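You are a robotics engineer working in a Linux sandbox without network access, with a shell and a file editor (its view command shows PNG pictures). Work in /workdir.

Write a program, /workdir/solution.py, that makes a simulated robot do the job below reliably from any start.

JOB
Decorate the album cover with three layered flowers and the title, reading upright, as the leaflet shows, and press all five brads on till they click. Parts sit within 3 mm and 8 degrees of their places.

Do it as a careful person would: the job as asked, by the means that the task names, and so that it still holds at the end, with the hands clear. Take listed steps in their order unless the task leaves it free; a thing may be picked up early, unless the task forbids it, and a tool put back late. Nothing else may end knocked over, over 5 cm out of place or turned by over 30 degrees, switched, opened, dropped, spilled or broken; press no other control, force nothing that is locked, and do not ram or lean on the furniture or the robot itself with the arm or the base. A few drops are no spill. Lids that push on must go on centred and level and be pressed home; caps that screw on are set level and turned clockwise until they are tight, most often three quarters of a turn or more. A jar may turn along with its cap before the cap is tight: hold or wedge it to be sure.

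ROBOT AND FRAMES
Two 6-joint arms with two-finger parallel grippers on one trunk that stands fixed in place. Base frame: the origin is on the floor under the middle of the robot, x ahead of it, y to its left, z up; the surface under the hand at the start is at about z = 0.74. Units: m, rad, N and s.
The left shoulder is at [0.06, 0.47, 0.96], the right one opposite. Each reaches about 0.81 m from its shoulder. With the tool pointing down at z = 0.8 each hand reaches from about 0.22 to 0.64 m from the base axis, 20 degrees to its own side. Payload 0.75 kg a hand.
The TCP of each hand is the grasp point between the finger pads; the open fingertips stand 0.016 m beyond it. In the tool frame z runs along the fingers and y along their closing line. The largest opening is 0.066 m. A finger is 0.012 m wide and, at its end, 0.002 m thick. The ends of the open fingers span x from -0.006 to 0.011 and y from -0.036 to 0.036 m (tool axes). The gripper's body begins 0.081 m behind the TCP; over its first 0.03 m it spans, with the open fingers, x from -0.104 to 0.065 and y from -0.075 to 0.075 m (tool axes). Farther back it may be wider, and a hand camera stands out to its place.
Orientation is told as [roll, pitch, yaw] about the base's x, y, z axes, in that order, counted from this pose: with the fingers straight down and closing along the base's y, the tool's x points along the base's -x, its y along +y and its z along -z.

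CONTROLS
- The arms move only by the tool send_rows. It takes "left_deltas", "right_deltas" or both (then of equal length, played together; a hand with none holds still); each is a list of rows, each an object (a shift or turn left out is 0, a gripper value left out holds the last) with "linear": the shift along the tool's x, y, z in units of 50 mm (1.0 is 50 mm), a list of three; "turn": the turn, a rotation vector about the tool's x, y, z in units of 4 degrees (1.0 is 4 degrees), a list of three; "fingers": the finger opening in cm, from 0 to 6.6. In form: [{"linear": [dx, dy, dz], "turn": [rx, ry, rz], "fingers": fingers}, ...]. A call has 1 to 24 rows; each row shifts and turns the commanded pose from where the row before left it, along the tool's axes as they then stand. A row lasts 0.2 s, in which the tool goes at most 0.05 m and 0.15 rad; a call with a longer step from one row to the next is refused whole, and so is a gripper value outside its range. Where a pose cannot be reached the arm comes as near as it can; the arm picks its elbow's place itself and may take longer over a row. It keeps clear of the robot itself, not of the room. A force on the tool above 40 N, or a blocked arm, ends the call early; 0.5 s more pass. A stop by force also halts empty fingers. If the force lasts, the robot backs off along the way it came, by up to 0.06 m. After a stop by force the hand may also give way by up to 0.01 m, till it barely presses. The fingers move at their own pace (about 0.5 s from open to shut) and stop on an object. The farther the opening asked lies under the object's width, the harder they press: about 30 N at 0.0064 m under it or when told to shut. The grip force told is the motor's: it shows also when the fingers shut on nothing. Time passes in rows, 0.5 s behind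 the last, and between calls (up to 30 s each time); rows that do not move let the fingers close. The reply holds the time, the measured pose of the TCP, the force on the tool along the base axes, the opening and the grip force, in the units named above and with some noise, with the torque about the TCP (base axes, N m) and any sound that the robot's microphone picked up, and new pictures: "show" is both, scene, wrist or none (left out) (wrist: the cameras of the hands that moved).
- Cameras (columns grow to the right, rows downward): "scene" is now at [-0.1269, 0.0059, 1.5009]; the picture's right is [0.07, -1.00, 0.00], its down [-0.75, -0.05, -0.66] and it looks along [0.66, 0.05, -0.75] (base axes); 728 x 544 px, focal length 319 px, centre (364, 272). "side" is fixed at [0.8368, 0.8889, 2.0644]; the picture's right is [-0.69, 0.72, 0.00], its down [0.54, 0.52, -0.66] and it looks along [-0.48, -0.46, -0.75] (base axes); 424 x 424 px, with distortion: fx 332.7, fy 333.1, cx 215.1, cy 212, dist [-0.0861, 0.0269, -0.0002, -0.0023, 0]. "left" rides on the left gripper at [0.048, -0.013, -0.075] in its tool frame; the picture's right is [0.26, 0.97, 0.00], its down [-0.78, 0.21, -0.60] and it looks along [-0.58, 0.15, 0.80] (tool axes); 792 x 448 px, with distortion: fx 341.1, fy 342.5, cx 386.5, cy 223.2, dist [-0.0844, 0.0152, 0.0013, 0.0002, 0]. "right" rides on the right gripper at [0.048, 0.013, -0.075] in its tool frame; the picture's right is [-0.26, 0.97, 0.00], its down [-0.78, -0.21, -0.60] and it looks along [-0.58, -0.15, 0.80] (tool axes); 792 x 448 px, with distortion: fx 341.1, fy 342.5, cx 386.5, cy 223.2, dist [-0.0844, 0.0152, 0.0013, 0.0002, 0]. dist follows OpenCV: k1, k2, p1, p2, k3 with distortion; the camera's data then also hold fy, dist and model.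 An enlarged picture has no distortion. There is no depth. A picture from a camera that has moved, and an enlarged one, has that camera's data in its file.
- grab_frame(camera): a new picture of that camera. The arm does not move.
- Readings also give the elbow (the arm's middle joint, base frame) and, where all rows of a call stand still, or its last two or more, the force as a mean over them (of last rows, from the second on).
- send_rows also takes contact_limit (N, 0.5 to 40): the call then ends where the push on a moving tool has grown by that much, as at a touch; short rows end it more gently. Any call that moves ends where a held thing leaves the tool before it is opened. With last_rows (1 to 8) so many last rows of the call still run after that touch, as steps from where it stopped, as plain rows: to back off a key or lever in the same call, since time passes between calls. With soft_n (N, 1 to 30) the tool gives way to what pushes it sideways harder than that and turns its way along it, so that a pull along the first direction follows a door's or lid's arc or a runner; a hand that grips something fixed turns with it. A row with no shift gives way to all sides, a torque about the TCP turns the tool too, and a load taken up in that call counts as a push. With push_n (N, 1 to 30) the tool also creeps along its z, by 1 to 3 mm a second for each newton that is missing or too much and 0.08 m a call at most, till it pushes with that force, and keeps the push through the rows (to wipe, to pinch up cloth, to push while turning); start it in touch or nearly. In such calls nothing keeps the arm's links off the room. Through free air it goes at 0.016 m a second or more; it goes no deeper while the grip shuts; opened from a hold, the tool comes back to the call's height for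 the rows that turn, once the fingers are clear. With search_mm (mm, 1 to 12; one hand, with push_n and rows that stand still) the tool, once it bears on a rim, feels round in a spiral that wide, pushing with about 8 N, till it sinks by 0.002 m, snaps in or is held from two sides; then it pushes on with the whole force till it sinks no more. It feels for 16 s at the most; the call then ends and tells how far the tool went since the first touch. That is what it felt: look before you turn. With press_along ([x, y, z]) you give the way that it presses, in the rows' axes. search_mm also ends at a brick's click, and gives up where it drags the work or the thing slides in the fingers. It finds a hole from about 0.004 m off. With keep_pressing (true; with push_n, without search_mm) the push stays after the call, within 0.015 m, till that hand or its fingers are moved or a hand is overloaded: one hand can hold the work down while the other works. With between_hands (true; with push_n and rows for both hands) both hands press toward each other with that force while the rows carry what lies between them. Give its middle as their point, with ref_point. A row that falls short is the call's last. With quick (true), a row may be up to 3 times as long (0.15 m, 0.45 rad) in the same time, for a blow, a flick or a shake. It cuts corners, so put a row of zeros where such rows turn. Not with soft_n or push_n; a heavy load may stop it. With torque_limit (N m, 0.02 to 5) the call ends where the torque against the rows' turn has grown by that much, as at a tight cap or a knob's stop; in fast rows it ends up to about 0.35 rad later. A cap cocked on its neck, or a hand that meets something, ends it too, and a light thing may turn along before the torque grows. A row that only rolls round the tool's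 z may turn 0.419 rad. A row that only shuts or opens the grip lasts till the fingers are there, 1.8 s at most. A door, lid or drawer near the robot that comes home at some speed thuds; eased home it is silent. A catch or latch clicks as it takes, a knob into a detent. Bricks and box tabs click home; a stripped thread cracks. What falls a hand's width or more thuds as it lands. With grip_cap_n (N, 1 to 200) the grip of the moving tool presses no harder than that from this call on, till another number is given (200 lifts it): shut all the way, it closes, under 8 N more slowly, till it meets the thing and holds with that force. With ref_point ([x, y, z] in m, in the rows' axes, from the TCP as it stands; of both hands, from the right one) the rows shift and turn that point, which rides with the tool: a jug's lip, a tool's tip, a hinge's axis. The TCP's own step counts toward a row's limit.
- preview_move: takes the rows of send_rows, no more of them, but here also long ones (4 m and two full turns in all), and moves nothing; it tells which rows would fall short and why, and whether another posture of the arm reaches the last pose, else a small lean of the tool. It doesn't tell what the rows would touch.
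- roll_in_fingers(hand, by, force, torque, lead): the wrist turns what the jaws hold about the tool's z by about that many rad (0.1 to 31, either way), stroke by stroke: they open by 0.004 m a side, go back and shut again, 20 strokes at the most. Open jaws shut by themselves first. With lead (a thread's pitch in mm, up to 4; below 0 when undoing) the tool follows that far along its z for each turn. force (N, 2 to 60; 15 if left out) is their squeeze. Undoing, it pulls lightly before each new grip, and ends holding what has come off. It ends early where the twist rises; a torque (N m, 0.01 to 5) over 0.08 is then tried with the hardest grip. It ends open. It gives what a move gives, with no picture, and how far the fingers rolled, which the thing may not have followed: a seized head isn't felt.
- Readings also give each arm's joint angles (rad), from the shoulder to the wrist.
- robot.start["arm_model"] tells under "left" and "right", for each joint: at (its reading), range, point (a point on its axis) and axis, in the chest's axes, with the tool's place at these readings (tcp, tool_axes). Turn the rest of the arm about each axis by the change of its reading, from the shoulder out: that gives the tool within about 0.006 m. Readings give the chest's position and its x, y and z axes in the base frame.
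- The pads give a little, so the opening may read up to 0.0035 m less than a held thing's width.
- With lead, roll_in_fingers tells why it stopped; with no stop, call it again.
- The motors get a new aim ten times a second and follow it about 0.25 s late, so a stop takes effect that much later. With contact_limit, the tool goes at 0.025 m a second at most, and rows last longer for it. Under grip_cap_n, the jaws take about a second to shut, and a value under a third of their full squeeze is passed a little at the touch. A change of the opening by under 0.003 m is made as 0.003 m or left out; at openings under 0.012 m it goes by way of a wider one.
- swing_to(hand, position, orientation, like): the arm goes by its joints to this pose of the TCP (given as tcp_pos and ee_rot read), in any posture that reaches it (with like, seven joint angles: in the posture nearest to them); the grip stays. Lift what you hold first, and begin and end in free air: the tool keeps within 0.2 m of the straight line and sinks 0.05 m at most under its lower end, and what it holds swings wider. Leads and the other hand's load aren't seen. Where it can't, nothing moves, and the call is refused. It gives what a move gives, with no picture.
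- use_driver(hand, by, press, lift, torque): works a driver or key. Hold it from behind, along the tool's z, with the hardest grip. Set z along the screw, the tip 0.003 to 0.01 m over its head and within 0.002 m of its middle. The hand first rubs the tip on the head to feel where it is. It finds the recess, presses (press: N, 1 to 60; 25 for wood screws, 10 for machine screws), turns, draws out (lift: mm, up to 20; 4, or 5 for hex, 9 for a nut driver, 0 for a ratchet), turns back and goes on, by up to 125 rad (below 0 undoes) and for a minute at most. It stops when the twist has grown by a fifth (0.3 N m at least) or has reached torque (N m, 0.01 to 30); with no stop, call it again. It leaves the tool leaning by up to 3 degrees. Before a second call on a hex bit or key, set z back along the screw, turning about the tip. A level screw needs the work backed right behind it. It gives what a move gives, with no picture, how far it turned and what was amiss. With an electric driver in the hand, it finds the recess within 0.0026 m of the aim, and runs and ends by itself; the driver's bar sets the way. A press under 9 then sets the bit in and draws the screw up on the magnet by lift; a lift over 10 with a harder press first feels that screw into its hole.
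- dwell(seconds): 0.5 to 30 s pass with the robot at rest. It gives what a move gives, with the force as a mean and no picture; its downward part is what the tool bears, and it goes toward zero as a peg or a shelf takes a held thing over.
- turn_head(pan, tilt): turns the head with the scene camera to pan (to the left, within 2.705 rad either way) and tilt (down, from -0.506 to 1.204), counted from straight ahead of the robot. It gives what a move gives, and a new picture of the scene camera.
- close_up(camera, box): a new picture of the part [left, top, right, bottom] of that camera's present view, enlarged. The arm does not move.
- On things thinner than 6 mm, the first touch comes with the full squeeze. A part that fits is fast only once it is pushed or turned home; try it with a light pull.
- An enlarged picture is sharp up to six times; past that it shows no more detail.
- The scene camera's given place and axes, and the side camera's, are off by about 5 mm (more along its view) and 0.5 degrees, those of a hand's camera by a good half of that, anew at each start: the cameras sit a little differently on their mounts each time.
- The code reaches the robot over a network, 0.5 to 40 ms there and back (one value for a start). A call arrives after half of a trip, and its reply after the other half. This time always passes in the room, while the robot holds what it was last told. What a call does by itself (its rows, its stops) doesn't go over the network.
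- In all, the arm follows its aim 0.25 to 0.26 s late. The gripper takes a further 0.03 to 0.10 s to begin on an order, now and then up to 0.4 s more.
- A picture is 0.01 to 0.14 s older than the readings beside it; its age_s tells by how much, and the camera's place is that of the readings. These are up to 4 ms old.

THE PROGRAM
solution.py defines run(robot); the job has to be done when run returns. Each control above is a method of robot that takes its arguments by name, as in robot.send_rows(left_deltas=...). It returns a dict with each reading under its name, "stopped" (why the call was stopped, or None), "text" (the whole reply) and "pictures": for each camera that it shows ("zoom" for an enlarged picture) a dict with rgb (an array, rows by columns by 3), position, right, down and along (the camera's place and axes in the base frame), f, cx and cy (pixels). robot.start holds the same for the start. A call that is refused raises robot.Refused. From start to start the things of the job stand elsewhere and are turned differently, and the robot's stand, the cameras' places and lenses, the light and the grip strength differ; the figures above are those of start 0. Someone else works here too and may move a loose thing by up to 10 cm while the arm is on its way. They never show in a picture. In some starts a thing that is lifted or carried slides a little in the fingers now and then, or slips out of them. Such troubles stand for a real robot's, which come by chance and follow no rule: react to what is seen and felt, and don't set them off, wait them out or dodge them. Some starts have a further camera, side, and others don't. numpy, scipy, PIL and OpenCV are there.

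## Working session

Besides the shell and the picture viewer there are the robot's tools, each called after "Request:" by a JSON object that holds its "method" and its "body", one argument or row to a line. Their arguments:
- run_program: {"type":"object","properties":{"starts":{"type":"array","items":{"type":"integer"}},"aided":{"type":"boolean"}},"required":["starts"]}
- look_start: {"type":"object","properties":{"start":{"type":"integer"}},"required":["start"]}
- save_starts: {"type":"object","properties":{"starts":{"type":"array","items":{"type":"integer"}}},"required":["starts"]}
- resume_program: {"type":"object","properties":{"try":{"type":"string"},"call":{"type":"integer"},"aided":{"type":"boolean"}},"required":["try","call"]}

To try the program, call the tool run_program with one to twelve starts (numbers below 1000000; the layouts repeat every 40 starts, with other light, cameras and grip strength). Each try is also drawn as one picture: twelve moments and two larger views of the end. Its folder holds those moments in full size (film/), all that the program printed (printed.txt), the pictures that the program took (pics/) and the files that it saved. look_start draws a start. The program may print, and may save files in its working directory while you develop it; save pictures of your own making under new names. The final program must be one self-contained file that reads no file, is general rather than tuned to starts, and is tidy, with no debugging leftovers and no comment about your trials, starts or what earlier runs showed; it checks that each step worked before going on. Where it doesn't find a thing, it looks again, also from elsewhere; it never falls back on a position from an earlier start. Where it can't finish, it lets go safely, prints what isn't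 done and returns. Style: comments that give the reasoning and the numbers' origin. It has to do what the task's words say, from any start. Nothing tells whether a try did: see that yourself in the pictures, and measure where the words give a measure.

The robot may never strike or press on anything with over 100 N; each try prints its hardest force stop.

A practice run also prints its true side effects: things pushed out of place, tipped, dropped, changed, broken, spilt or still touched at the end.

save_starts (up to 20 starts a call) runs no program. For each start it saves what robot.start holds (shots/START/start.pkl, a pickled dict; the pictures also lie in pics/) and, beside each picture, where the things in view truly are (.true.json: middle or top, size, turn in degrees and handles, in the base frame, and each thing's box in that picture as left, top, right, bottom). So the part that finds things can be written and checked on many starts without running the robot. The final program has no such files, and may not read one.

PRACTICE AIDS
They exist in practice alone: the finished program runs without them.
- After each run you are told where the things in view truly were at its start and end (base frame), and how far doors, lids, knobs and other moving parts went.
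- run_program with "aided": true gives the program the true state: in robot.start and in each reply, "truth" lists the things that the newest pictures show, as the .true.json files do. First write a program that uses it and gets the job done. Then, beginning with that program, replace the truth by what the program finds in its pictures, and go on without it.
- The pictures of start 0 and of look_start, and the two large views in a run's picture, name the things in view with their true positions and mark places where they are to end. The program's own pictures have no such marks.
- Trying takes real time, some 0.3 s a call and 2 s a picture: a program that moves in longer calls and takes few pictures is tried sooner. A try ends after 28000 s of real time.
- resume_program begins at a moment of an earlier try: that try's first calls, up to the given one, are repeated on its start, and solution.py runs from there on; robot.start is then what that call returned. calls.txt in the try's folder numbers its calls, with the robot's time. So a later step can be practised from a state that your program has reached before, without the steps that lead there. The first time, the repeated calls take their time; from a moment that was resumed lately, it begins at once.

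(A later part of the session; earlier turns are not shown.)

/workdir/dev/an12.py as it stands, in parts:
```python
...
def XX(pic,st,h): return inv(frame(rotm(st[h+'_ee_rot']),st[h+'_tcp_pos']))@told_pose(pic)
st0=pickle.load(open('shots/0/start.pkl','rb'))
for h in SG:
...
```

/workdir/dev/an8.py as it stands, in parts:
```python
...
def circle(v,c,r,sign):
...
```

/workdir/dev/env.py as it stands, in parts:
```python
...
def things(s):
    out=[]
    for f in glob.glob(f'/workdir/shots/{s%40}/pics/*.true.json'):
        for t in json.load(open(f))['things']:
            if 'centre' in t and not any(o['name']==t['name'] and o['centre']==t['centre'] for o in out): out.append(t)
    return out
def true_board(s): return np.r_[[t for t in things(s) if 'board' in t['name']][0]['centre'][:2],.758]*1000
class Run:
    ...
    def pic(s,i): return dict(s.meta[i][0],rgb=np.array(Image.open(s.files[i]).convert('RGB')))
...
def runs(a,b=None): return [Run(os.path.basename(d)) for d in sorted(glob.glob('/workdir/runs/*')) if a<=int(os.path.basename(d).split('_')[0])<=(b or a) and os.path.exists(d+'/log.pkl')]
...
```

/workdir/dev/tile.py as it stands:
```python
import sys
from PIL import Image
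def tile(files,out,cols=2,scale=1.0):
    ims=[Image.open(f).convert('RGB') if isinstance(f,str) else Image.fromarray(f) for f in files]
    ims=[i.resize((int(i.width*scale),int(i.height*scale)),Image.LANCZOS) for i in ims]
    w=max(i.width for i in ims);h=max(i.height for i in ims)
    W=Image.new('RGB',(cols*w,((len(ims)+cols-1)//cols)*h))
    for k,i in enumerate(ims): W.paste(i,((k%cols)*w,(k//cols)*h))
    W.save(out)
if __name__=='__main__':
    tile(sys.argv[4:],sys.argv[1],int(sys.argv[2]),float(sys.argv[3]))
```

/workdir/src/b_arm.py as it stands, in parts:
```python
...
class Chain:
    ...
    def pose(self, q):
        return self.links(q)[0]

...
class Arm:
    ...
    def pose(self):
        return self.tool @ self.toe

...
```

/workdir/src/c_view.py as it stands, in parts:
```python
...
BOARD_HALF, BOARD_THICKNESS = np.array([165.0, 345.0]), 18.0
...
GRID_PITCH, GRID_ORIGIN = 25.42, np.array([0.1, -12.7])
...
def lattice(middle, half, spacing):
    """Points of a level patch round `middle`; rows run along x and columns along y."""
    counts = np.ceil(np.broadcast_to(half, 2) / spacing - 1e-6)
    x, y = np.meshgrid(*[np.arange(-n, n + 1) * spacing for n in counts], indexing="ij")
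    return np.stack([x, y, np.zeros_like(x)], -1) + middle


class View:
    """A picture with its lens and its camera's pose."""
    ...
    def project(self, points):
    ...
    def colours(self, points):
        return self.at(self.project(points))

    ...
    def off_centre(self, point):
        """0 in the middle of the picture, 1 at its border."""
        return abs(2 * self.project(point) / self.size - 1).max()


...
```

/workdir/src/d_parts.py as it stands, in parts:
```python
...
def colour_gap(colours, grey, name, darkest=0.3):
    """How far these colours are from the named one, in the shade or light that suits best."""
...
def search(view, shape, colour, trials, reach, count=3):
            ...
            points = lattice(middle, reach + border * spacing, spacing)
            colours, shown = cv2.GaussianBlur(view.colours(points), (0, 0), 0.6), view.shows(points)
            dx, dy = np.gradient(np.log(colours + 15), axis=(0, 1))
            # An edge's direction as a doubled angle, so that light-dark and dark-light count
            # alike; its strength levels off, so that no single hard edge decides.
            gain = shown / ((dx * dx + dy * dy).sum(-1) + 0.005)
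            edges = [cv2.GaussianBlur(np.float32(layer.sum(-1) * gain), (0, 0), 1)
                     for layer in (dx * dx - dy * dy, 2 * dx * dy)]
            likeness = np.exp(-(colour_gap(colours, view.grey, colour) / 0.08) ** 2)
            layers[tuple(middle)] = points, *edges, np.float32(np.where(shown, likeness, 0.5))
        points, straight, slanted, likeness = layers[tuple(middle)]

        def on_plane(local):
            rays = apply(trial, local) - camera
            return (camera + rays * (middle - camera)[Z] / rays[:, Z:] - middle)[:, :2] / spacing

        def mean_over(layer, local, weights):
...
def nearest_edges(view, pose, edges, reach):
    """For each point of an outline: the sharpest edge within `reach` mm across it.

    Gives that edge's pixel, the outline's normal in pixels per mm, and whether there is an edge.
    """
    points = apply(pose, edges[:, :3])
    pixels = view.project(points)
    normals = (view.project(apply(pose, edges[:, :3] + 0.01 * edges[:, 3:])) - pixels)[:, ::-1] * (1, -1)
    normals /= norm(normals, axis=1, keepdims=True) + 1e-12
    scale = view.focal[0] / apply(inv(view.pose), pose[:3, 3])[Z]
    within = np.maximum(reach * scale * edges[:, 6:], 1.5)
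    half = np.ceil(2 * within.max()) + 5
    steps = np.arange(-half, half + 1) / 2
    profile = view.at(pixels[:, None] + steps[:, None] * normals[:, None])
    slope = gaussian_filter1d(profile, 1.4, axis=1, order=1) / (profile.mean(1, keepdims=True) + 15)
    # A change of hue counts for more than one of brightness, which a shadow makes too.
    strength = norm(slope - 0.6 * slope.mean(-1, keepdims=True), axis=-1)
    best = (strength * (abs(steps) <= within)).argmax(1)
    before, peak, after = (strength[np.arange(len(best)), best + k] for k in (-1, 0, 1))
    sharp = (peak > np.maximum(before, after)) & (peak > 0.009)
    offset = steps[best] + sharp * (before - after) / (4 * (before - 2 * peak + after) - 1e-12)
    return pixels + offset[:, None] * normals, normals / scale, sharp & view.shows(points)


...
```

```bash
cd /workdir && cat dev/env.py dev/rec.py dev/x1.py dev/build.py dev/t7.py dev/t6.py
```

```text
import sys,glob,json,pickle,os,time
sys.path.insert(0,'/workdir/dev')
for _f in sorted(glob.glob('/workdir/src/*.py')): exec(compile(open(_f).read(),_f,'exec'))
from tile import tile
from plot import panel
from PIL import Image
np.set_printoptions(suppress=True,linewidth=200,precision=2)
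def things(s):
    out=[]
    for f in glob.glob(f'/workdir/shots/{s%40}/pics/*.true.json'):
        for t in json.load(open(f))['things']:
            if 'centre' in t and not any(o['name']==t['name'] and o['centre']==t['centre'] for o in out): out.append(t)
    return out
def true_board(s): return np.r_[[t for t in things(s) if 'board' in t['name']][0]['centre'][:2],.758]*1000
class Run:
    def __init__(s,n):
        s.dir=sorted(glob.glob(f'/workdir/runs/{int(n):03d}_*'))[0] if '_' not in str(n) else '/workdir/runs/'+n
        s.start=int(s.dir.split('start')[1]); s.log=pickle.load(open(s.dir+'/log.pkl','rb'))
        s.files=[f for f in sorted(glob.glob(s.dir+'/pics/*.png'),key=lambda f:(int(os.path.basename(f).split('_')[0]),f)) if not os.path.basename(f).startswith('000')]
        s.meta=[(p,d) for d in s.log if d['tag']=='call' for p in d['reply']['pictures'].values()]
    def __getitem__(s,tag): return [d for d in s.log if d['tag']==tag]
    def pic(s,i): return dict(s.meta[i][0],rgb=np.array(Image.open(s.files[i]).convert('RGB')))
    def truth(s,i): return s.meta[i][1]['reply'].get('truth')
def runs(a,b=None): return [Run(os.path.basename(d)) for d in sorted(glob.glob('/workdir/runs/*')) if a<=int(os.path.basename(d).split('_')[0])<=(b or a) and os.path.exists(d+'/log.pkl')]
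def overlay(v,shape,pose,size=330,label='',extra=()):
    e=np.r_[shape.outline(v,pose),shape.inner]; uv=v.project(apply(pose,e[:,:3])); c=(uv.min(0)+uv.max(0))/2; k=size/((uv.max(0)-uv.min(0)).max()*1.25+16)
    g=np.stack(np.meshgrid(np.arange(size),np.arange(size)),-1); px=(g-size/2)/k+c
    im=(255*(v.at(px)/255)**.75).astype(np.uint8); im[(v.at(px,v.free)==0)&(g.sum(-1)%9==0)]=(0,0,200)
    p,n,sharp=nearest_edges(v,pose,e,.6)
    for a,b,s in zip(uv,p,sharp):
        cv2.circle(im,tuple(((a-c)*k+size/2).round().astype(int).tolist()),1,(0,255,0) if s else (255,0,255),-1)
    for a in extra: cv2.drawMarker(im,tuple(((v.project(np.array(a,float))-c)*k+size/2).round().astype(int).tolist()),(0,255,255),0,8)
    cv2.putText(im,label,(3,12),0,.42,(255,255,255)); return im
import pickle, time, traceback
LOG=[]
def NOTE(tag,**d): LOG.append(dict(tag=tag,call=Recorder.n,npic=Recorder.npic,**d))
class Recorder:
    n=0; npic=0
    def __init__(s,robot):
        s.r=robot; s.start=robot.start; s.Refused=robot.Refused; s.spent={}
        NOTE('start',reply=s.slim(robot.start,False))
    def slim(s,reply,count=True):
        d={k:v for k,v in reply.items() if k not in('pictures','arm_model')}
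        d['pictures']={}
        for c,p in (reply.get('pictures') or {}).items():
            if count: p['index']=Recorder.npic; Recorder.npic+=1
            d['pictures'][c]={k:v for k,v in p.items() if k!='rgb'}
        return d
    def __getattr__(s,name):
        def call(**kw):
            t=time.time(); Recorder.n+=1; reply=getattr(s.r,name)(**kw); key=name+('+pic' if reply.get('pictures') else '')
            s.spent[key]=s.spent.get(key,np.zeros(2))+[1,time.time()-t]
            NOTE('call',name=name,kw=kw,reply=s.slim(reply)); return reply
        return call
_follow=Arm.follow
def follow(self,path,**kw):
    q0=self.q; lag=self.lag.copy()
    try: _follow(self,path,**kw)
    finally: NOTE('follow',hand=self.hand,q0=q0,goal=path[-1],prev=([q0]+path)[-2],n=len(path),aim=self.chain.joints(self.aim),q=self.q,lag=lag,kw=kw,pose=self.pose,width=self.width,who=[f.name for f in traceback.extract_stack()[-5:-1]])
Arm.follow=follow
_vinit=View.__init__
def vinit(self,picture,pose): _vinit(self,picture,pose); self.index=picture.get('index')
View.__init__=vinit
_run=run
def run(robot):
    r=Recorder(robot); t=time.time(); c=time.process_time()
    try: _run(r)
    except Exception: print(traceback.format_exc()[-1200:])
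    finally:
        pickle.dump(LOG,open('log.pkl','wb'))
        print('real',round(time.time()-t),'cpu',round(time.process_time()-c),{k:v.round().astype(int).tolist() for k,v in r.spent.items()})
def run(robot):
    arms={h:Arm(robot,h) for h in('left','right')}
    for a in arms.values(): a.swing(np.array([0.1,-0.35,2.3,0,1.0,-2.6]))
    pic=robot.grab_frame(camera='scene')['pictures']['scene']; B=find_board(pic); whole=View(pic,inv(B)@told_pose(pic))
    def zoom(pts):
        uv=whole.project(pts); c=(uv.min(0)+uv.max(0))/2; half=((uv.max(0)-c)/whole.size).max()*whole.size; c=np.clip(c,half,whole.size-half)
        p=robot.close_up(camera='scene',box=np.r_[c-half,c+half].round().astype(int).tolist())['pictures']['zoom']; return View(p,inv(B)@told_pose(p))
    views=[zoom(lattice((x,y,0),(100,100),100).reshape(-1,3)*[1,1.25,1]-[0,y*.25,0]) for y in(230,0,-230) for x in(-75,115)]
    bm=BoardMap(views); NOTE('map',B=B,pose=views[0].pose,grey=views[0].grey,pics=[v.index for v in views],n=len(bm.marks))
    zoom(np.array([[200,300,-18],[200,-300,-18],[330,280,250],[330,-280,250]]))
    def look(a):
        a.send([a.aim],show='wrist'); v=View(a.reply['pictures'][a.hand],a.tool@a.mount); before=a.pose
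        try:
            pts,m=bm.register([v],11 if a.correction.sightings else 45); a.sighted(v.pose)
            NOTE('look',hand=a.hand,pic=v.index,pose=v.pose,q=a.q,reading=a.reading,grey=v.grey,n=len(pts),width=a.width,jump=twist(inv(before)@a.pose))
        except Trouble as e: print(a.hand,e)
    def pose(a,p,side):
        best=None
        for t in (30,25,35,20,40,15,10,43):
            for d in (20,30,45):
                r=apply(B,p)-a.chain.shoulder; hd=np.degrees(np.arctan2(r[1],r[0]))+side*d
                T=shift(*p)@attitude(hd,t); q=a.joints_for(T)
                if q[2]>.5 and q[4]>.35 and abs(q[5])<2.95: return T
    for h,a in arms.items():
        a.board=B; s=-a.chain.sign
        for p in ([(0,40,75),(-15,58,45),(-100,20,45),(-100,175,45),(-10,265,45),(80,175,45),(-120,100,45),(30,60,45)] if s>0 else [(0,-40,75),(-10,-82,45),(-10,-170,45),(80,-250,45),(150,-200,45),(-10,-250,45),(-100,-250,45),(-100,-150,45),(30,-70,45)]):
            T=pose(a,p,s)
            if T is None: continue
            a.travel(T); look(a)
        try:
            for dz in (-15,-25,-12,-27):
                n=Recorder.n; a.settle(shift(0,0,dz)@T,.6,1.); NOTE('settled',n=Recorder.n-n)
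        except Trouble as e: print(e)
        try:
            a.send([a.aim],fingers=12); look(a)
            for z in (10,6,3,0,-3,-6,-12,-20,-30):
                a.follow([a.joints_for(at_height(T,z))]); a.send([a.aim]*2); NOTE('press',hand=h,z=z,q=a.q,aim=a.chain.joints(a.aim),pose=a.pose,reply=a.reply|{'pictures':0})
        except Trouble as e: print(e)
        a.line(T); a.line(at_height(T,90)); a.swing(np.array([0.1,-0.35,2.3,0,1.0,-2.6]))
import glob,sys
src=''.join(open(f).read() for f in sorted(glob.glob('/workdir/src/*.py')))
if __name__=='__main__':
    open('/workdir/solution.py','w').write(src+''.join('\n\n'+open('/workdir/dev/'+f).read() for f in sys.argv[1:]))
from env import *
R=runs(10,11)[1::3]+runs(10)
L,M,S=Rosette(26,8),Rosette(19.6,7),Rosette(14,6)
parts=[Part(c,s,c,(x,y,14.5)) for s,y,cs in((L,265,'white red yellow'),(M,175,'pink orange brown'),(S,-250,'white teal yellow')) for x,c in zip((80,-10,-100),cs.split())]+[Part('title',Title(),'cream',(-115,0,12)),Part('brad',Brad(),'copper',(0,0,0)),Part('disc',Disc(5.65),'cream',(0,0,0))]
Disc.height=0
E={}; T={'s':0,'w':0}
for r in R:
    m=r['map'][0]; vs=[(i,m['pose'],m['grey'],'s',None) for i in m['pics']]+[(d['pic'],d['pose'],d['grey'],'w',d) for d in r['look'] if d['grey'] is not None and d['width']>60][::2]
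    brads=np.unique([np.array(t['centre'])*1000-true_board(r.start) for d in r['call'] for t in d['reply'].get('truth',[]) if 'brad' in t['name']],axis=0)
    sv=[View(r.pic(i),m['pose']) for i in m['pics']]; bm=BoardMap(sv); print(r.start,sv[0].grey/m['grey'])
    fr=type('F',(),{'start':r['start'][0]['reply']})
    for i,pose,g,k,d in vs:
        v=View(r.pic(i),pose); v.grey=g
        if d:
            bm.register([v],4)
            a=Arm(fr,d['hand']); Fingers(d['width']).hide(v,v.pose@inv(a.mount)@measure_toe(v,a)[0])
            if i==12: im=v.rgb.astype(np.uint8); im[v.free==0,2]=150; tile([im],'view/a.png',1)
        ray=v.pose[:3,:3]@np.r_[(v.size/2-v.centre)/v.focal,1]; c=v.pose[:3,3]-ray*v.pose[2,3]/ray[2]
        for p in parts:
            tr=brads if p.name=='brad' else np.array([(90,45,3),(95,-55,3),(-15,58,3),(-10,-8,3),(-10,-82,3)]) if p.name=='disc' else p.place[None,:3,3]
            t0=time.time(); F=p.candidates(v,c,150,{'brad':[0],'disc':[3],'title':[10]}.get(p.name,[12]),8 if len(tr)>1 else 3); T[k]+=time.time()-t0
            for t in tr:
                if v.shows(ring(p.shape.radius,0)+t).all() and not any(norm(f[0][:2,3]-t[:2])<4 for f in F): print('MISS',r.start,k,i,p.name,t)
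            for f,q in F:
                e=min(f[:3,3]-tr,key=norm)
                if norm(e[:2])>4: print('FALSE',r.start,k,i,p.name,p.shape.radius,f[:3,3],round(q,2))
                else: E.setdefault((k,p.shape.radius),[]).append(np.r_[e,np.degrees(wrapped(yaw_of(f),p.shape.period or 1)),q])
for k in sorted(E): A=np.array(E[k]); print(k,len(A),A.mean(0),A.std(0),A[:,4].min().round(2))
print(T)
from env import *
R=runs(11)
class FR: pass
for r in R:
    fr=FR(); fr.start=r['start'][0]['reply']
    for h in('left','right'):
        a=Arm(fr,h); T=[]; g=r['map'][0]['grey']; t=time.time()
        for d in r['look']:
            if d['hand']!=h: continue
            v=View(r.pic(d['pic']),d['pose']); g=v.grey=d['grey'] if d['grey'] is not None else g; a.width=d['width']
            p,q=measure_toe(v,a); T.append(np.r_[p[:3,3],q] if q else np.zeros(4))
        T=np.array(T); m=np.median(T,0); pr=[d for d in r['press'] if d['hand']==h and d['z']==-3][0]
        print(r.start,h,m,'sd',T[:-1].std(0),'minq',T[:-1,3].min().round(2),'narrow',T[-1]-m,'contact z',apply(pr['pose'],m[:3]-(-2,0,16))[2].round(2),round((time.time()-t)/len(T),2))
```

```bash
cd /workdir && sed -i 's/0.01 \* edges\[:, 3:\]))/0.01 * edges[:, 3:6]))/' src/d_parts.py && python - <<'E'
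import re
s=open('/workdir/src/d_parts.py').read()
s=s.replace("likeness = np.exp(-(colour_gap(colours, view.grey, colour) / 0.08) ** 2)","""# Only by its brightness is something white told from the grey board.
            darkest = 0.72 if colour in ("white", "cream") else 0.3
            likeness = np.exp(-(colour_gap(colours, view.grey, colour, darkest) / 0.08) ** 2)""")
open('/workdir/src/d_parts.py','w').write(s)
E
time python dev/t7.py
```

```text
15 [1. 1. 1.]
MISS 15 s 5 brad [-155.  -81.    5.]
MISS 15 w 8 brad [ -60. -126.    5.]
MISS 15 w 12 disc [-15  58   3]
MISS 15 w 14 brad [-155.  -81.    5.]
MISS 15 w 17 orange [-10.  175.   14.5]
MISS 15 w 17 brown [-100.   175.    14.5]
FALSE 15 w 17 title 50.0 [-122.51    0.08    1.53] 0.8
FALSE 15 w 17 brad 7.0 [-160.94  -82.1    -2.12] 0.81
MISS 15 w 19 disc [-15  58   3]
MISS 15 w 19 disc [-10  -8   3]
MISS 15 w 23 disc [-10 -82   3]
MISS 15 w 25 disc [-10 -82   3]
25 [1. 1. 1.]
MISS 25 s 6 brad [ 182. -176.  -13.]
MISS 25 w 8 brad [ -90. -152.    5.]
FALSE 25 w 12 brown 19.6 [-10.12 175.45  15.07] 0.6
MISS 25 w 12 disc [-15  58   3]
MISS 25 w 17 orange [-10.  175.   14.5]
MISS 25 w 17 brown [-100.   175.    14.5]
FALSE 25 w 17 title 50.0 [-125.06    0.72   -0.32] 0.79
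MISS 25 w 19 disc [-10  -8   3]
MISS 25 w 21 white [  80.  -250.    14.5]
MISS 25 w 21 brad [ 182. -176.  -13.]
MISS 25 w 23 yellow [-100.  -250.    14.5]
MISS 25 w 23 disc [-10 -82   3]
MISS 25 w 25 disc [-10 -82   3]
4 [1.01 1.01 1.01]
FALSE 4 w 8 title 50.0 [-120.81   -1.16    6.45] 0.5
MISS 4 w 8 brad [  48. -122.    5.]
MISS 4 w 18 disc [ 95 -55   3]
MISS 4 w 20 brad [  48. -122.    5.]
MISS 4 w 20 disc [-10 -82   3]
('s', 5.65) 23 [0.13 0.06 0.   0.   0.87] [0.09 0.04 0.   0.   0.05] 0.73
('s', 7.0) 19 [ 0.22 -0.11  0.    0.    0.88] [0.15 0.08 0.   0.   0.03] 0.78
('s', 14) 12 [-0.18  0.01  0.   -0.11  0.76] [0.08 0.08 0.   2.78 0.03] 0.7
('s', 19.6) 12 [-0.06  0.16  0.   -0.12  0.74] [0.1  0.08 0.   0.4  0.02] 0.71
('s', 26) 12 [ 0.03  0.25  0.   -0.27  0.7 ] [0.41 0.21 0.   0.74 0.04] 0.63
('s', 50.0) 3 [-0.22  0.12  0.    0.01  0.84] [0.06 0.01 0.   0.   0.02] 0.81
('w', 5.65) 26 [0.08 0.32 0.05 0.   0.92] [0.35 0.91 1.5  0.   0.06] 0.8
('w', 7.0) 21 [-0.07  0.23 -0.14  0.    0.85] [0.71 0.9  1.83 0.   0.08] 0.59
('w', 14) 8 [-0.39 -0.38 -0.78 -0.54  0.82] [1.   0.65 1.26 0.68 0.09] 0.67
('w', 19.6) 7 [-0.53  0.8   0.65  0.25  0.67] [0.87 0.86 1.35 0.55 0.09] 0.53
('w', 26) 6 [-0.49  0.08 -0.82  0.02  0.74] [0.47 0.12 0.25 1.   0.06] 0.67
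('w', 50.0) 9 [-0.3  -0.12 -0.16 -0.03  0.85] [0.33 0.57 0.54 0.05 0.16] 0.53
{'s': 45.42959785461426, 'w': 63.475085973739624}
real	2m17.672s
user	2m10.727s
sys	0m5.126s
```

```bash
cd /workdir && cat > dev/t9.py <<'E'
from env import *
R={r.start:r for r in runs(10,11)}
ims=[]
for s,i in ((15,17),(15,8),(15,12),(15,14),(25,21),(4,8)):
    r=R[s]; d=[d for d in r['look'] if d['pic']==i][0]; v=View(r.pic(i),d['pose']); im=(255*(v.rgb/255)**.7).astype(np.uint8)
    print(s,i,d['n'],d['jump'],d['pose'][:3,3],d['width'])
    for p in lattice((*GRID_ORIGIN,0),BOARD_HALF,GRID_PITCH).reshape(-1,3):
        if v.off_centre(p)<1: cv2.circle(im,tuple(v.project(p).round().astype(int).tolist()),2,(255,0,0),-1)
    ims.append(im)
tile(ims,'view/a.png',2)
E
python dev/t9.py
```

```text
15 17 180 [ -2.25 -17.84 -12.78   0.06   0.04  -0.05] [-13.6  -41.49 180.89] 66.10000000000001
15 8 168 [-3.24 -1.29 -1.14 -0.03 -0.02 -0.02] [  5.31  56.94 163.36] 66.10000000000001
15 12 57 [ 0.01 -1.1   0.48 -0.   -0.    0.  ] [ -9.03 283.58 140.79] 66.10000000000001
15 14 24 [ 0.17 -0.19  0.1   0.    0.    0.  ] [-112.79  112.86  139.16] 66.10000000000001
25 21 53 [ 0.24 -0.11  0.14 -0.    0.   -0.  ] [ 147.99 -212.19  141.82] 66.10000000000001
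4 8 183 [ -7.96 -16.14  -3.56   0.02  -0.03  -0.02] [ -0.23  70.57 167.26] 66.0
```

View /workdir/view/a.png

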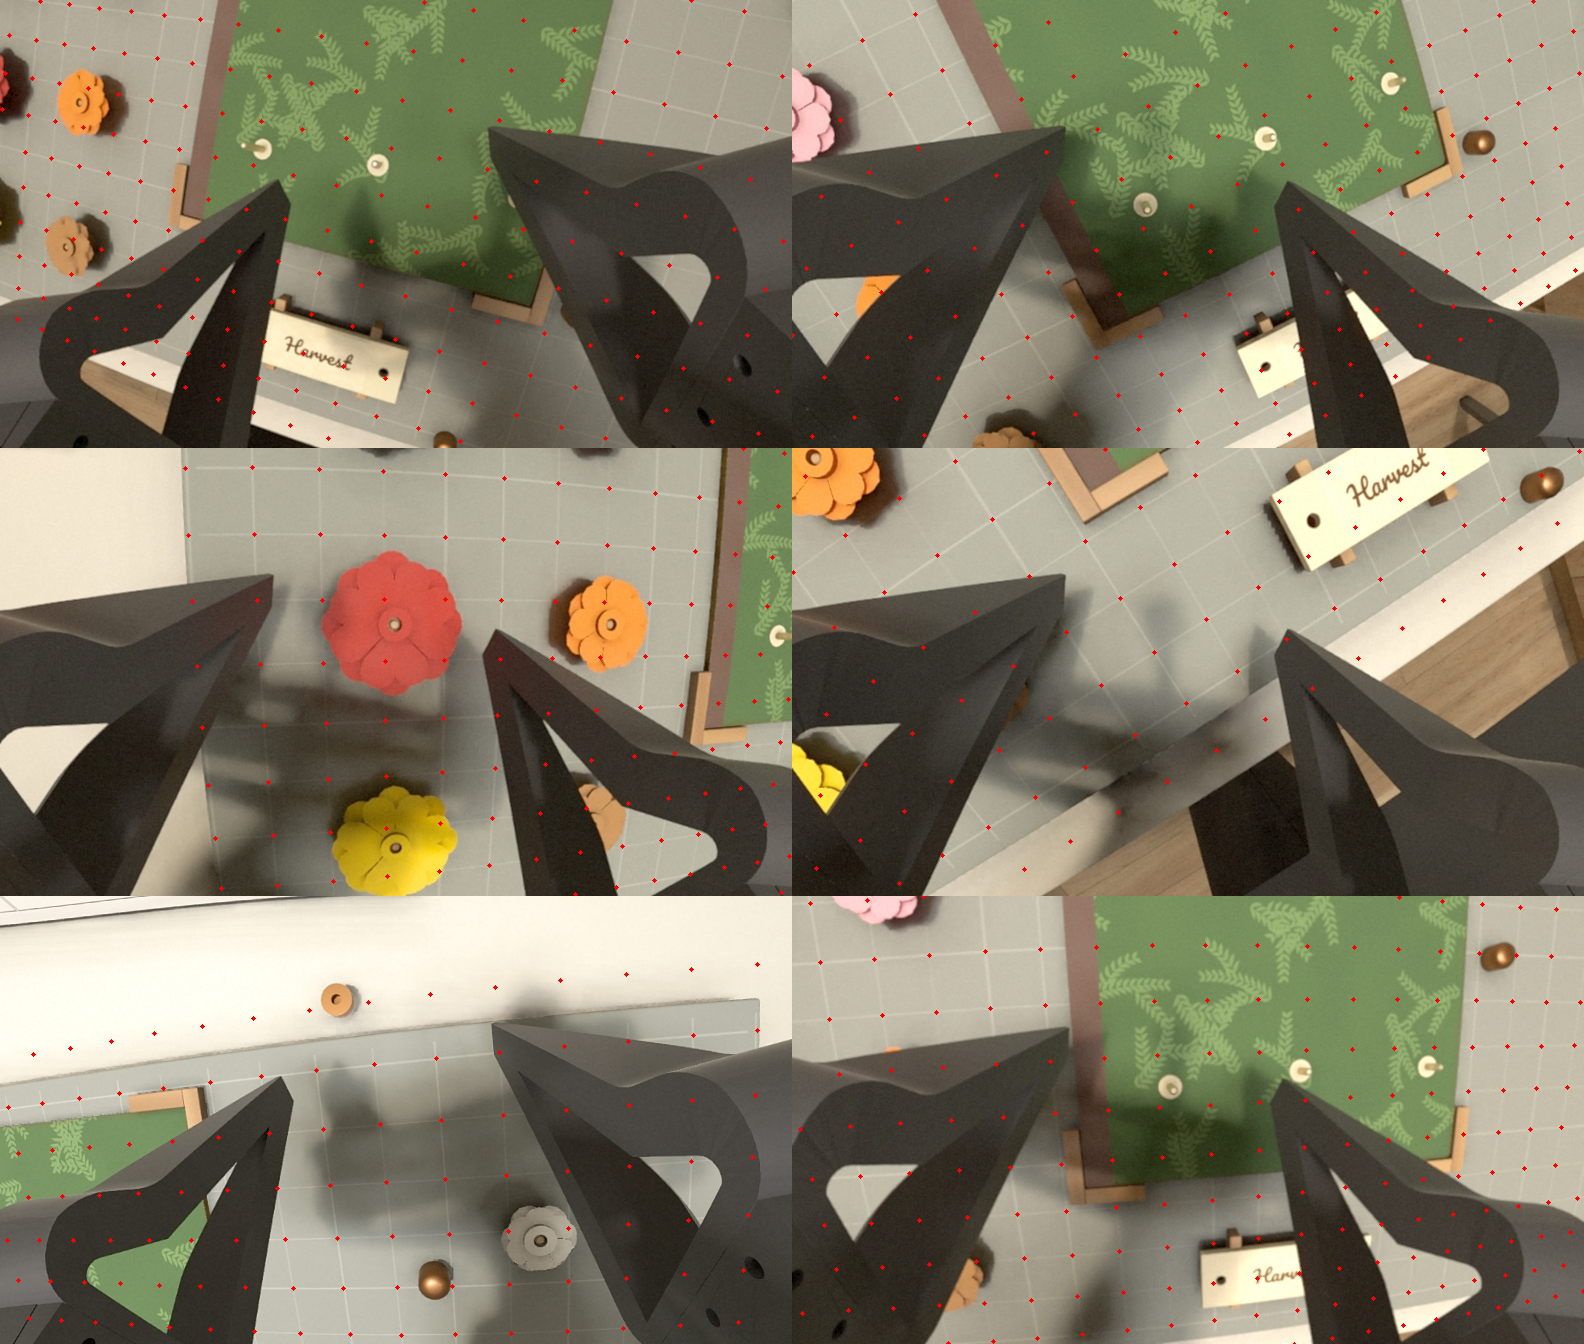

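```bash
cd /workdir && cat > dev/t9.py <<'E'
from env import *
R={r.start:r for r in runs(10,11)}
ims=[]
def ortho(v,c,half=55,sp=.22):
    im=(255*(v.colours(lattice(c,half,sp))[::-1,::-1]/255)**.7).astype(np.uint8).copy(); n=im.shape[0]//2
    for k in range(-50,51,10):
        for l in range(-50,51,10): cv2.circle(im,(int(n+k/sp),int(n+l/sp)),1 if k or l else 3,(255,0,0),-1)
    cv2.putText(im,str(c)+str(v.pose[:3,3].round()),(3,12),0,.42,(0,0,255)); return im
r=R[15]
V={d['pic']:View(r.pic(d['pic']),d['pose']) for d in r['look']}
ims=[ortho(V[10],(-115,0,14)),ortho(V[14],(-115,0,14)),ortho(V[24],(-115,0,14)),ortho(V[9],(-62.5,102.5,8)),ortho(V[18],(-62.5,-102.5,8)),ortho(V[19],(-62.5,-102.5,8))]
tile(ims,'view/a.png',3)
st=pickle.load(open('shots/0/start.pkl','rb'))
for h in ('left','right'):
    m=st['arm_model'][h]; print(h, m if 0 else [(j['range']) for j in m['joints']] if 'joints' in m else m)
E
python dev/t9.py
```

```text
left {'at': [0.75782, 0.34139, 0.0, 1.42506, -0.00105, 1.39033, 0.75573], 'range': [[-3.05433, 3.05433], [-1.81514, 1.22173], [0.0, 0.0], [0.03491, 3.10669], [-3.05433, 3.05433], [-1.8326, 2.19911], [-3.05433, 3.05433]], 'point': [[0.06, 0.47, -0.048], [0.06, 0.47, 0.0], [0.06, 0.47, 0.0], [0.1737, 0.3624, 0.2627], [0.3162, 0.2275, 0.2239], [0.3874, 0.1601, 0.2044], [0.3864, 0.1613, 0.0997]], 'axis': [[0.0, 0.0, -1.0], [0.6874, 0.7263, 0.0], [0.0, 0.0, 0.0], [0.6874, 0.7263, 0.0], [-0.7124, 0.6743, 0.1944], [0.6875, 0.7262, 0.001], [0.0103, -0.0111, 0.9999]], 'slides': [False, False, False, False, False, False, False], 'tcp': [0.3855, 0.1623, 0.0047], 'tool_axes': [[-1.0, 0.0015, 0.0095], [0.0017, 0.9999, 0.0111], [-0.0095, 0.0111, -0.9999]]}
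right {'at': [0.89239, 0.22305, 0.0, 1.34687, 0.00122, 1.58092, 0.89012], 'range': [[-3.05433, 3.05433], [-1.81514, 1.22173], [0.0, 0.0], [0.03491, 3.10669], [-3.05433, 3.05433], [-1.8326, 2.19911], [-3.05433, 3.05433]], 'point': [[0.06, -0.47, -0.0481], [0.06, -0.47, 0.0], [0.06, -0.47, 0.0], [0.1381, -0.3731, 0.2794], [0.2636, -0.2174, 0.2796], [0.3264, -0.1396, 0.2797], [0.3257, -0.1402, 0.1749]], 'axis': [[0.0, 0.0, 1.0], [-0.7785, 0.6276, 0.0], [0.0, 0.0, 0.0], [-0.7785, 0.6276, 0.0], [0.6276, 0.7785, 0.0009], [-0.7785, 0.6276, 0.0012], [-0.0067, -0.0064, -1.0]], 'slides': [False, False, False, False, False, False, False], 'tcp': [0.3251, -0.1408, 0.0799], 'tool_axes': [[-1.0, -0.0015, 0.0059], [-0.0015, 1.0, -0.0064], [-0.0059, -0.0064, -1.0]]}
```

View /workdir/view/a.png

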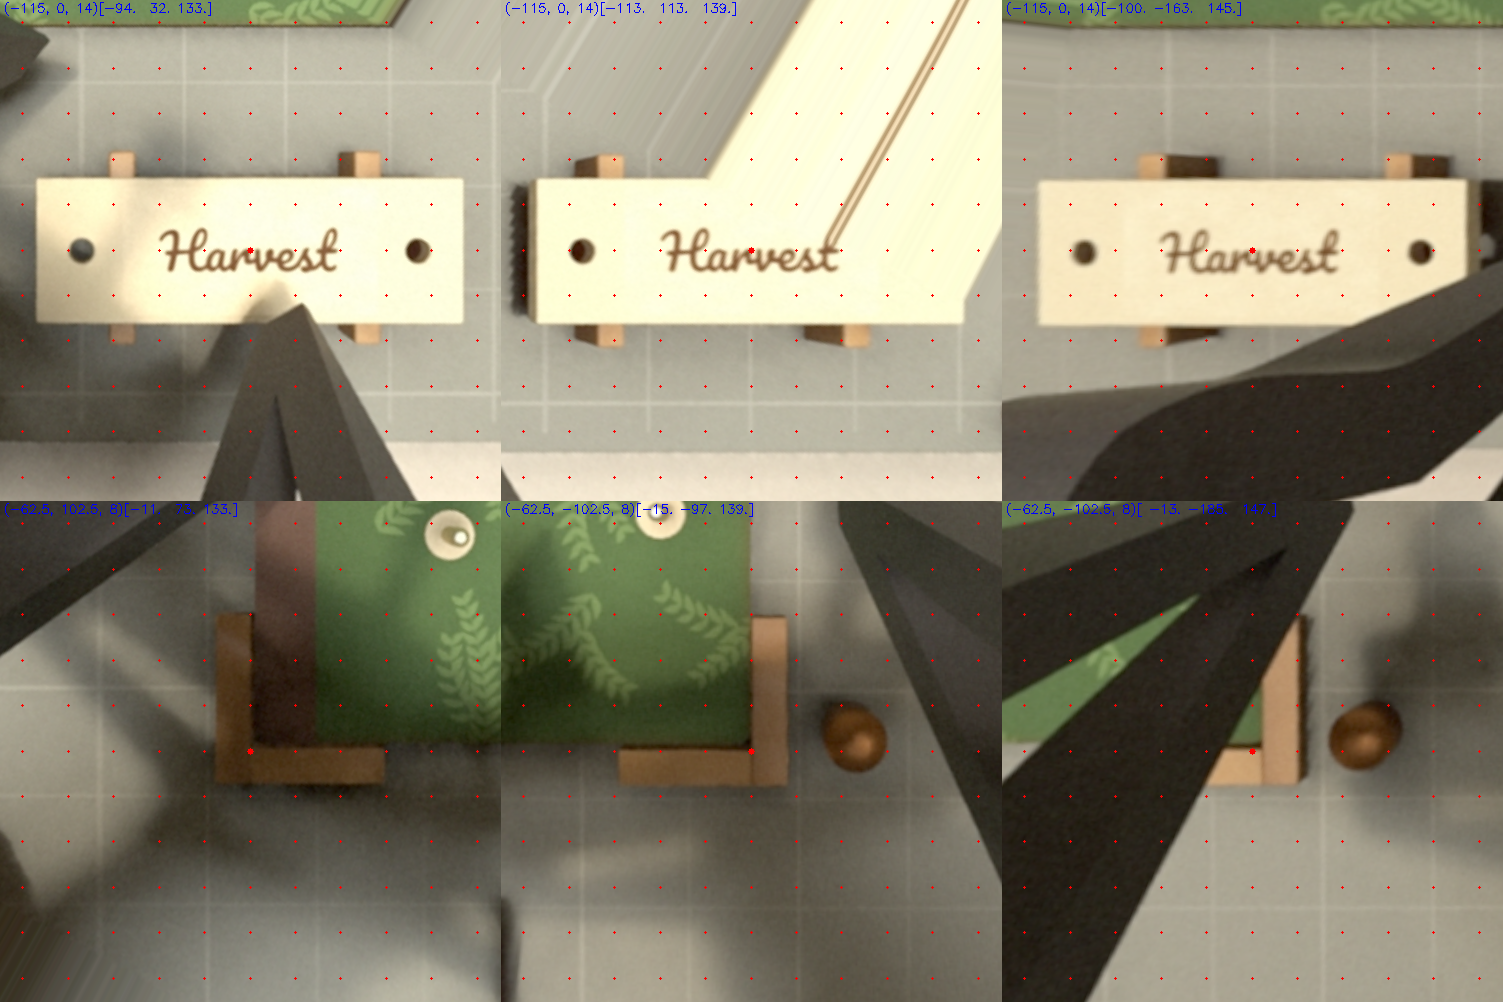

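View /workdir/start0/pics/000_scene.png

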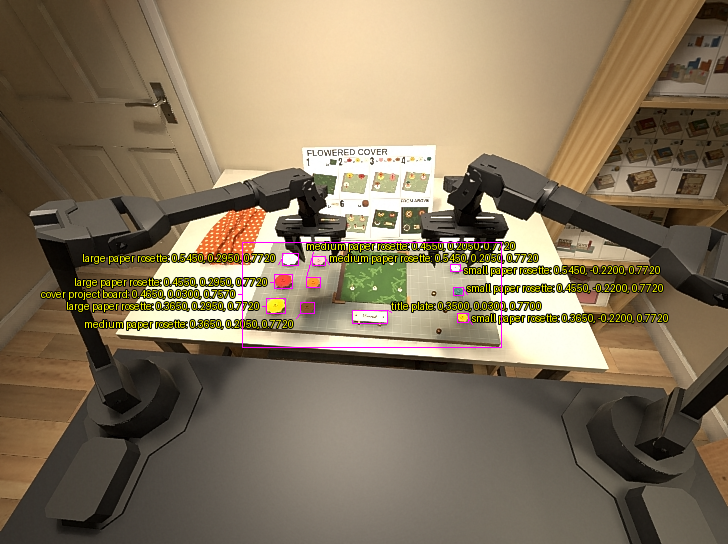

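```bash
cd /workdir && ls runs/ runs/011_start15 runs/011_start15/film runs/00[3-9]*/pics | head -120; python - <<'E'
import sys; sys.path.insert(0,'dev')
from env import *
for s in (0,11,21,25,28,33,22):
    print(s,[(t['name'][:8],(np.array(t['centre'])*1000-true_board(s)).round(),t['size'],t.get('yaw'),t.get('tilt')) for t in things(s) if not any(k in t['name'] for k in('rosette','brad','title','board','cover'))])
E
```

```text
runs/:
003_start0
004_start0
005_start0
006_start0
007_start0
008_start0
009_start0
010_start4
011_start15
011_start16
011_start23
011_start25
011_start28
011_start31

runs/003_start0/pics:
000_left.json
000_left.png
000_right.json
000_right.png
000_scene.json
000_scene.png
000_side.json
000_side.png
001_left.json
001_left.png
001_right.json
001_right.png
001_scene.json
001_scene.png
002_zoom.json
002_zoom.png
003_zoom.json
003_zoom.png
004_zoom.json
004_zoom.png
005_zoom.json
005_zoom.png
006_zoom.json
006_zoom.png
007_zoom.json
007_zoom.png
008_zoom.json
008_zoom.png
009_zoom.json
009_zoom.png

runs/004_start0/pics:
000_left.json
000_left.png
000_right.json
000_right.png
000_scene.json
000_scene.png
000_side.json
000_side.png
004_scene.json
004_scene.png
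005_zoom.json
005_zoom.png
006_zoom.json
006_zoom.png
007_zoom.json
007_zoom.png
008_zoom.json
008_zoom.png
009_zoom.json
009_zoom.png
010_zoom.json
010_zoom.png
013_left.json
013_left.png
014_zoom.json
014_zoom.png
015_zoom.json
015_zoom.png
019_left.json
019_left.png
021_left.json
021_left.png
023_left.json
023_left.png
025_left.json
025_left.png
027_left.json
027_left.png
029_left.json
029_left.png
031_left.json
031_left.png
034_left.json
034_left.png
036_left.json
036_left.png
038_left.json
038_left.png
040_left.json
040_left.png
042_left.json
042_left.png
044_left.json
044_left.png
046_left.json
046_left.png
049_left.json
049_left.png
051_left.json
051_left.png
053_left.json
053_left.png
055_left.json
055_left.png
057_left.json
057_left.png
059_left.json
059_left.png
061_left.json
061_left.png
064_left.json
0 []
11 []
21 []
25 []
28 []
33 []
22 []
```

```bash
cd /workdir && ls runs/011_start15 runs/011_start15/film; python - <<'E'
import sys; sys.path.insert(0,'dev')
from env import *
f=sorted(glob.glob('runs/011_start15/film/*'))
ims=[np.array(Image.open(x).convert('RGB')) for x in f]; print(ims[0].shape)
tile([ims[i] for i in (2,3,7,9)],'view/a.png',2)
E
```

```text
runs/011_start15:
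calls.txt
film
film.png
log.pkl
pics
printed.txt
solution.py

runs/011_start15/film:
00_0s.png
01_6s.png
02_23s.png
03_35s.png
04_45s.png
05_56s.png
06_73s.png
07_84s.png
08_96s.png
09_107s.png
10_126s.png
11_134s.png
(400, 640, 3)
```

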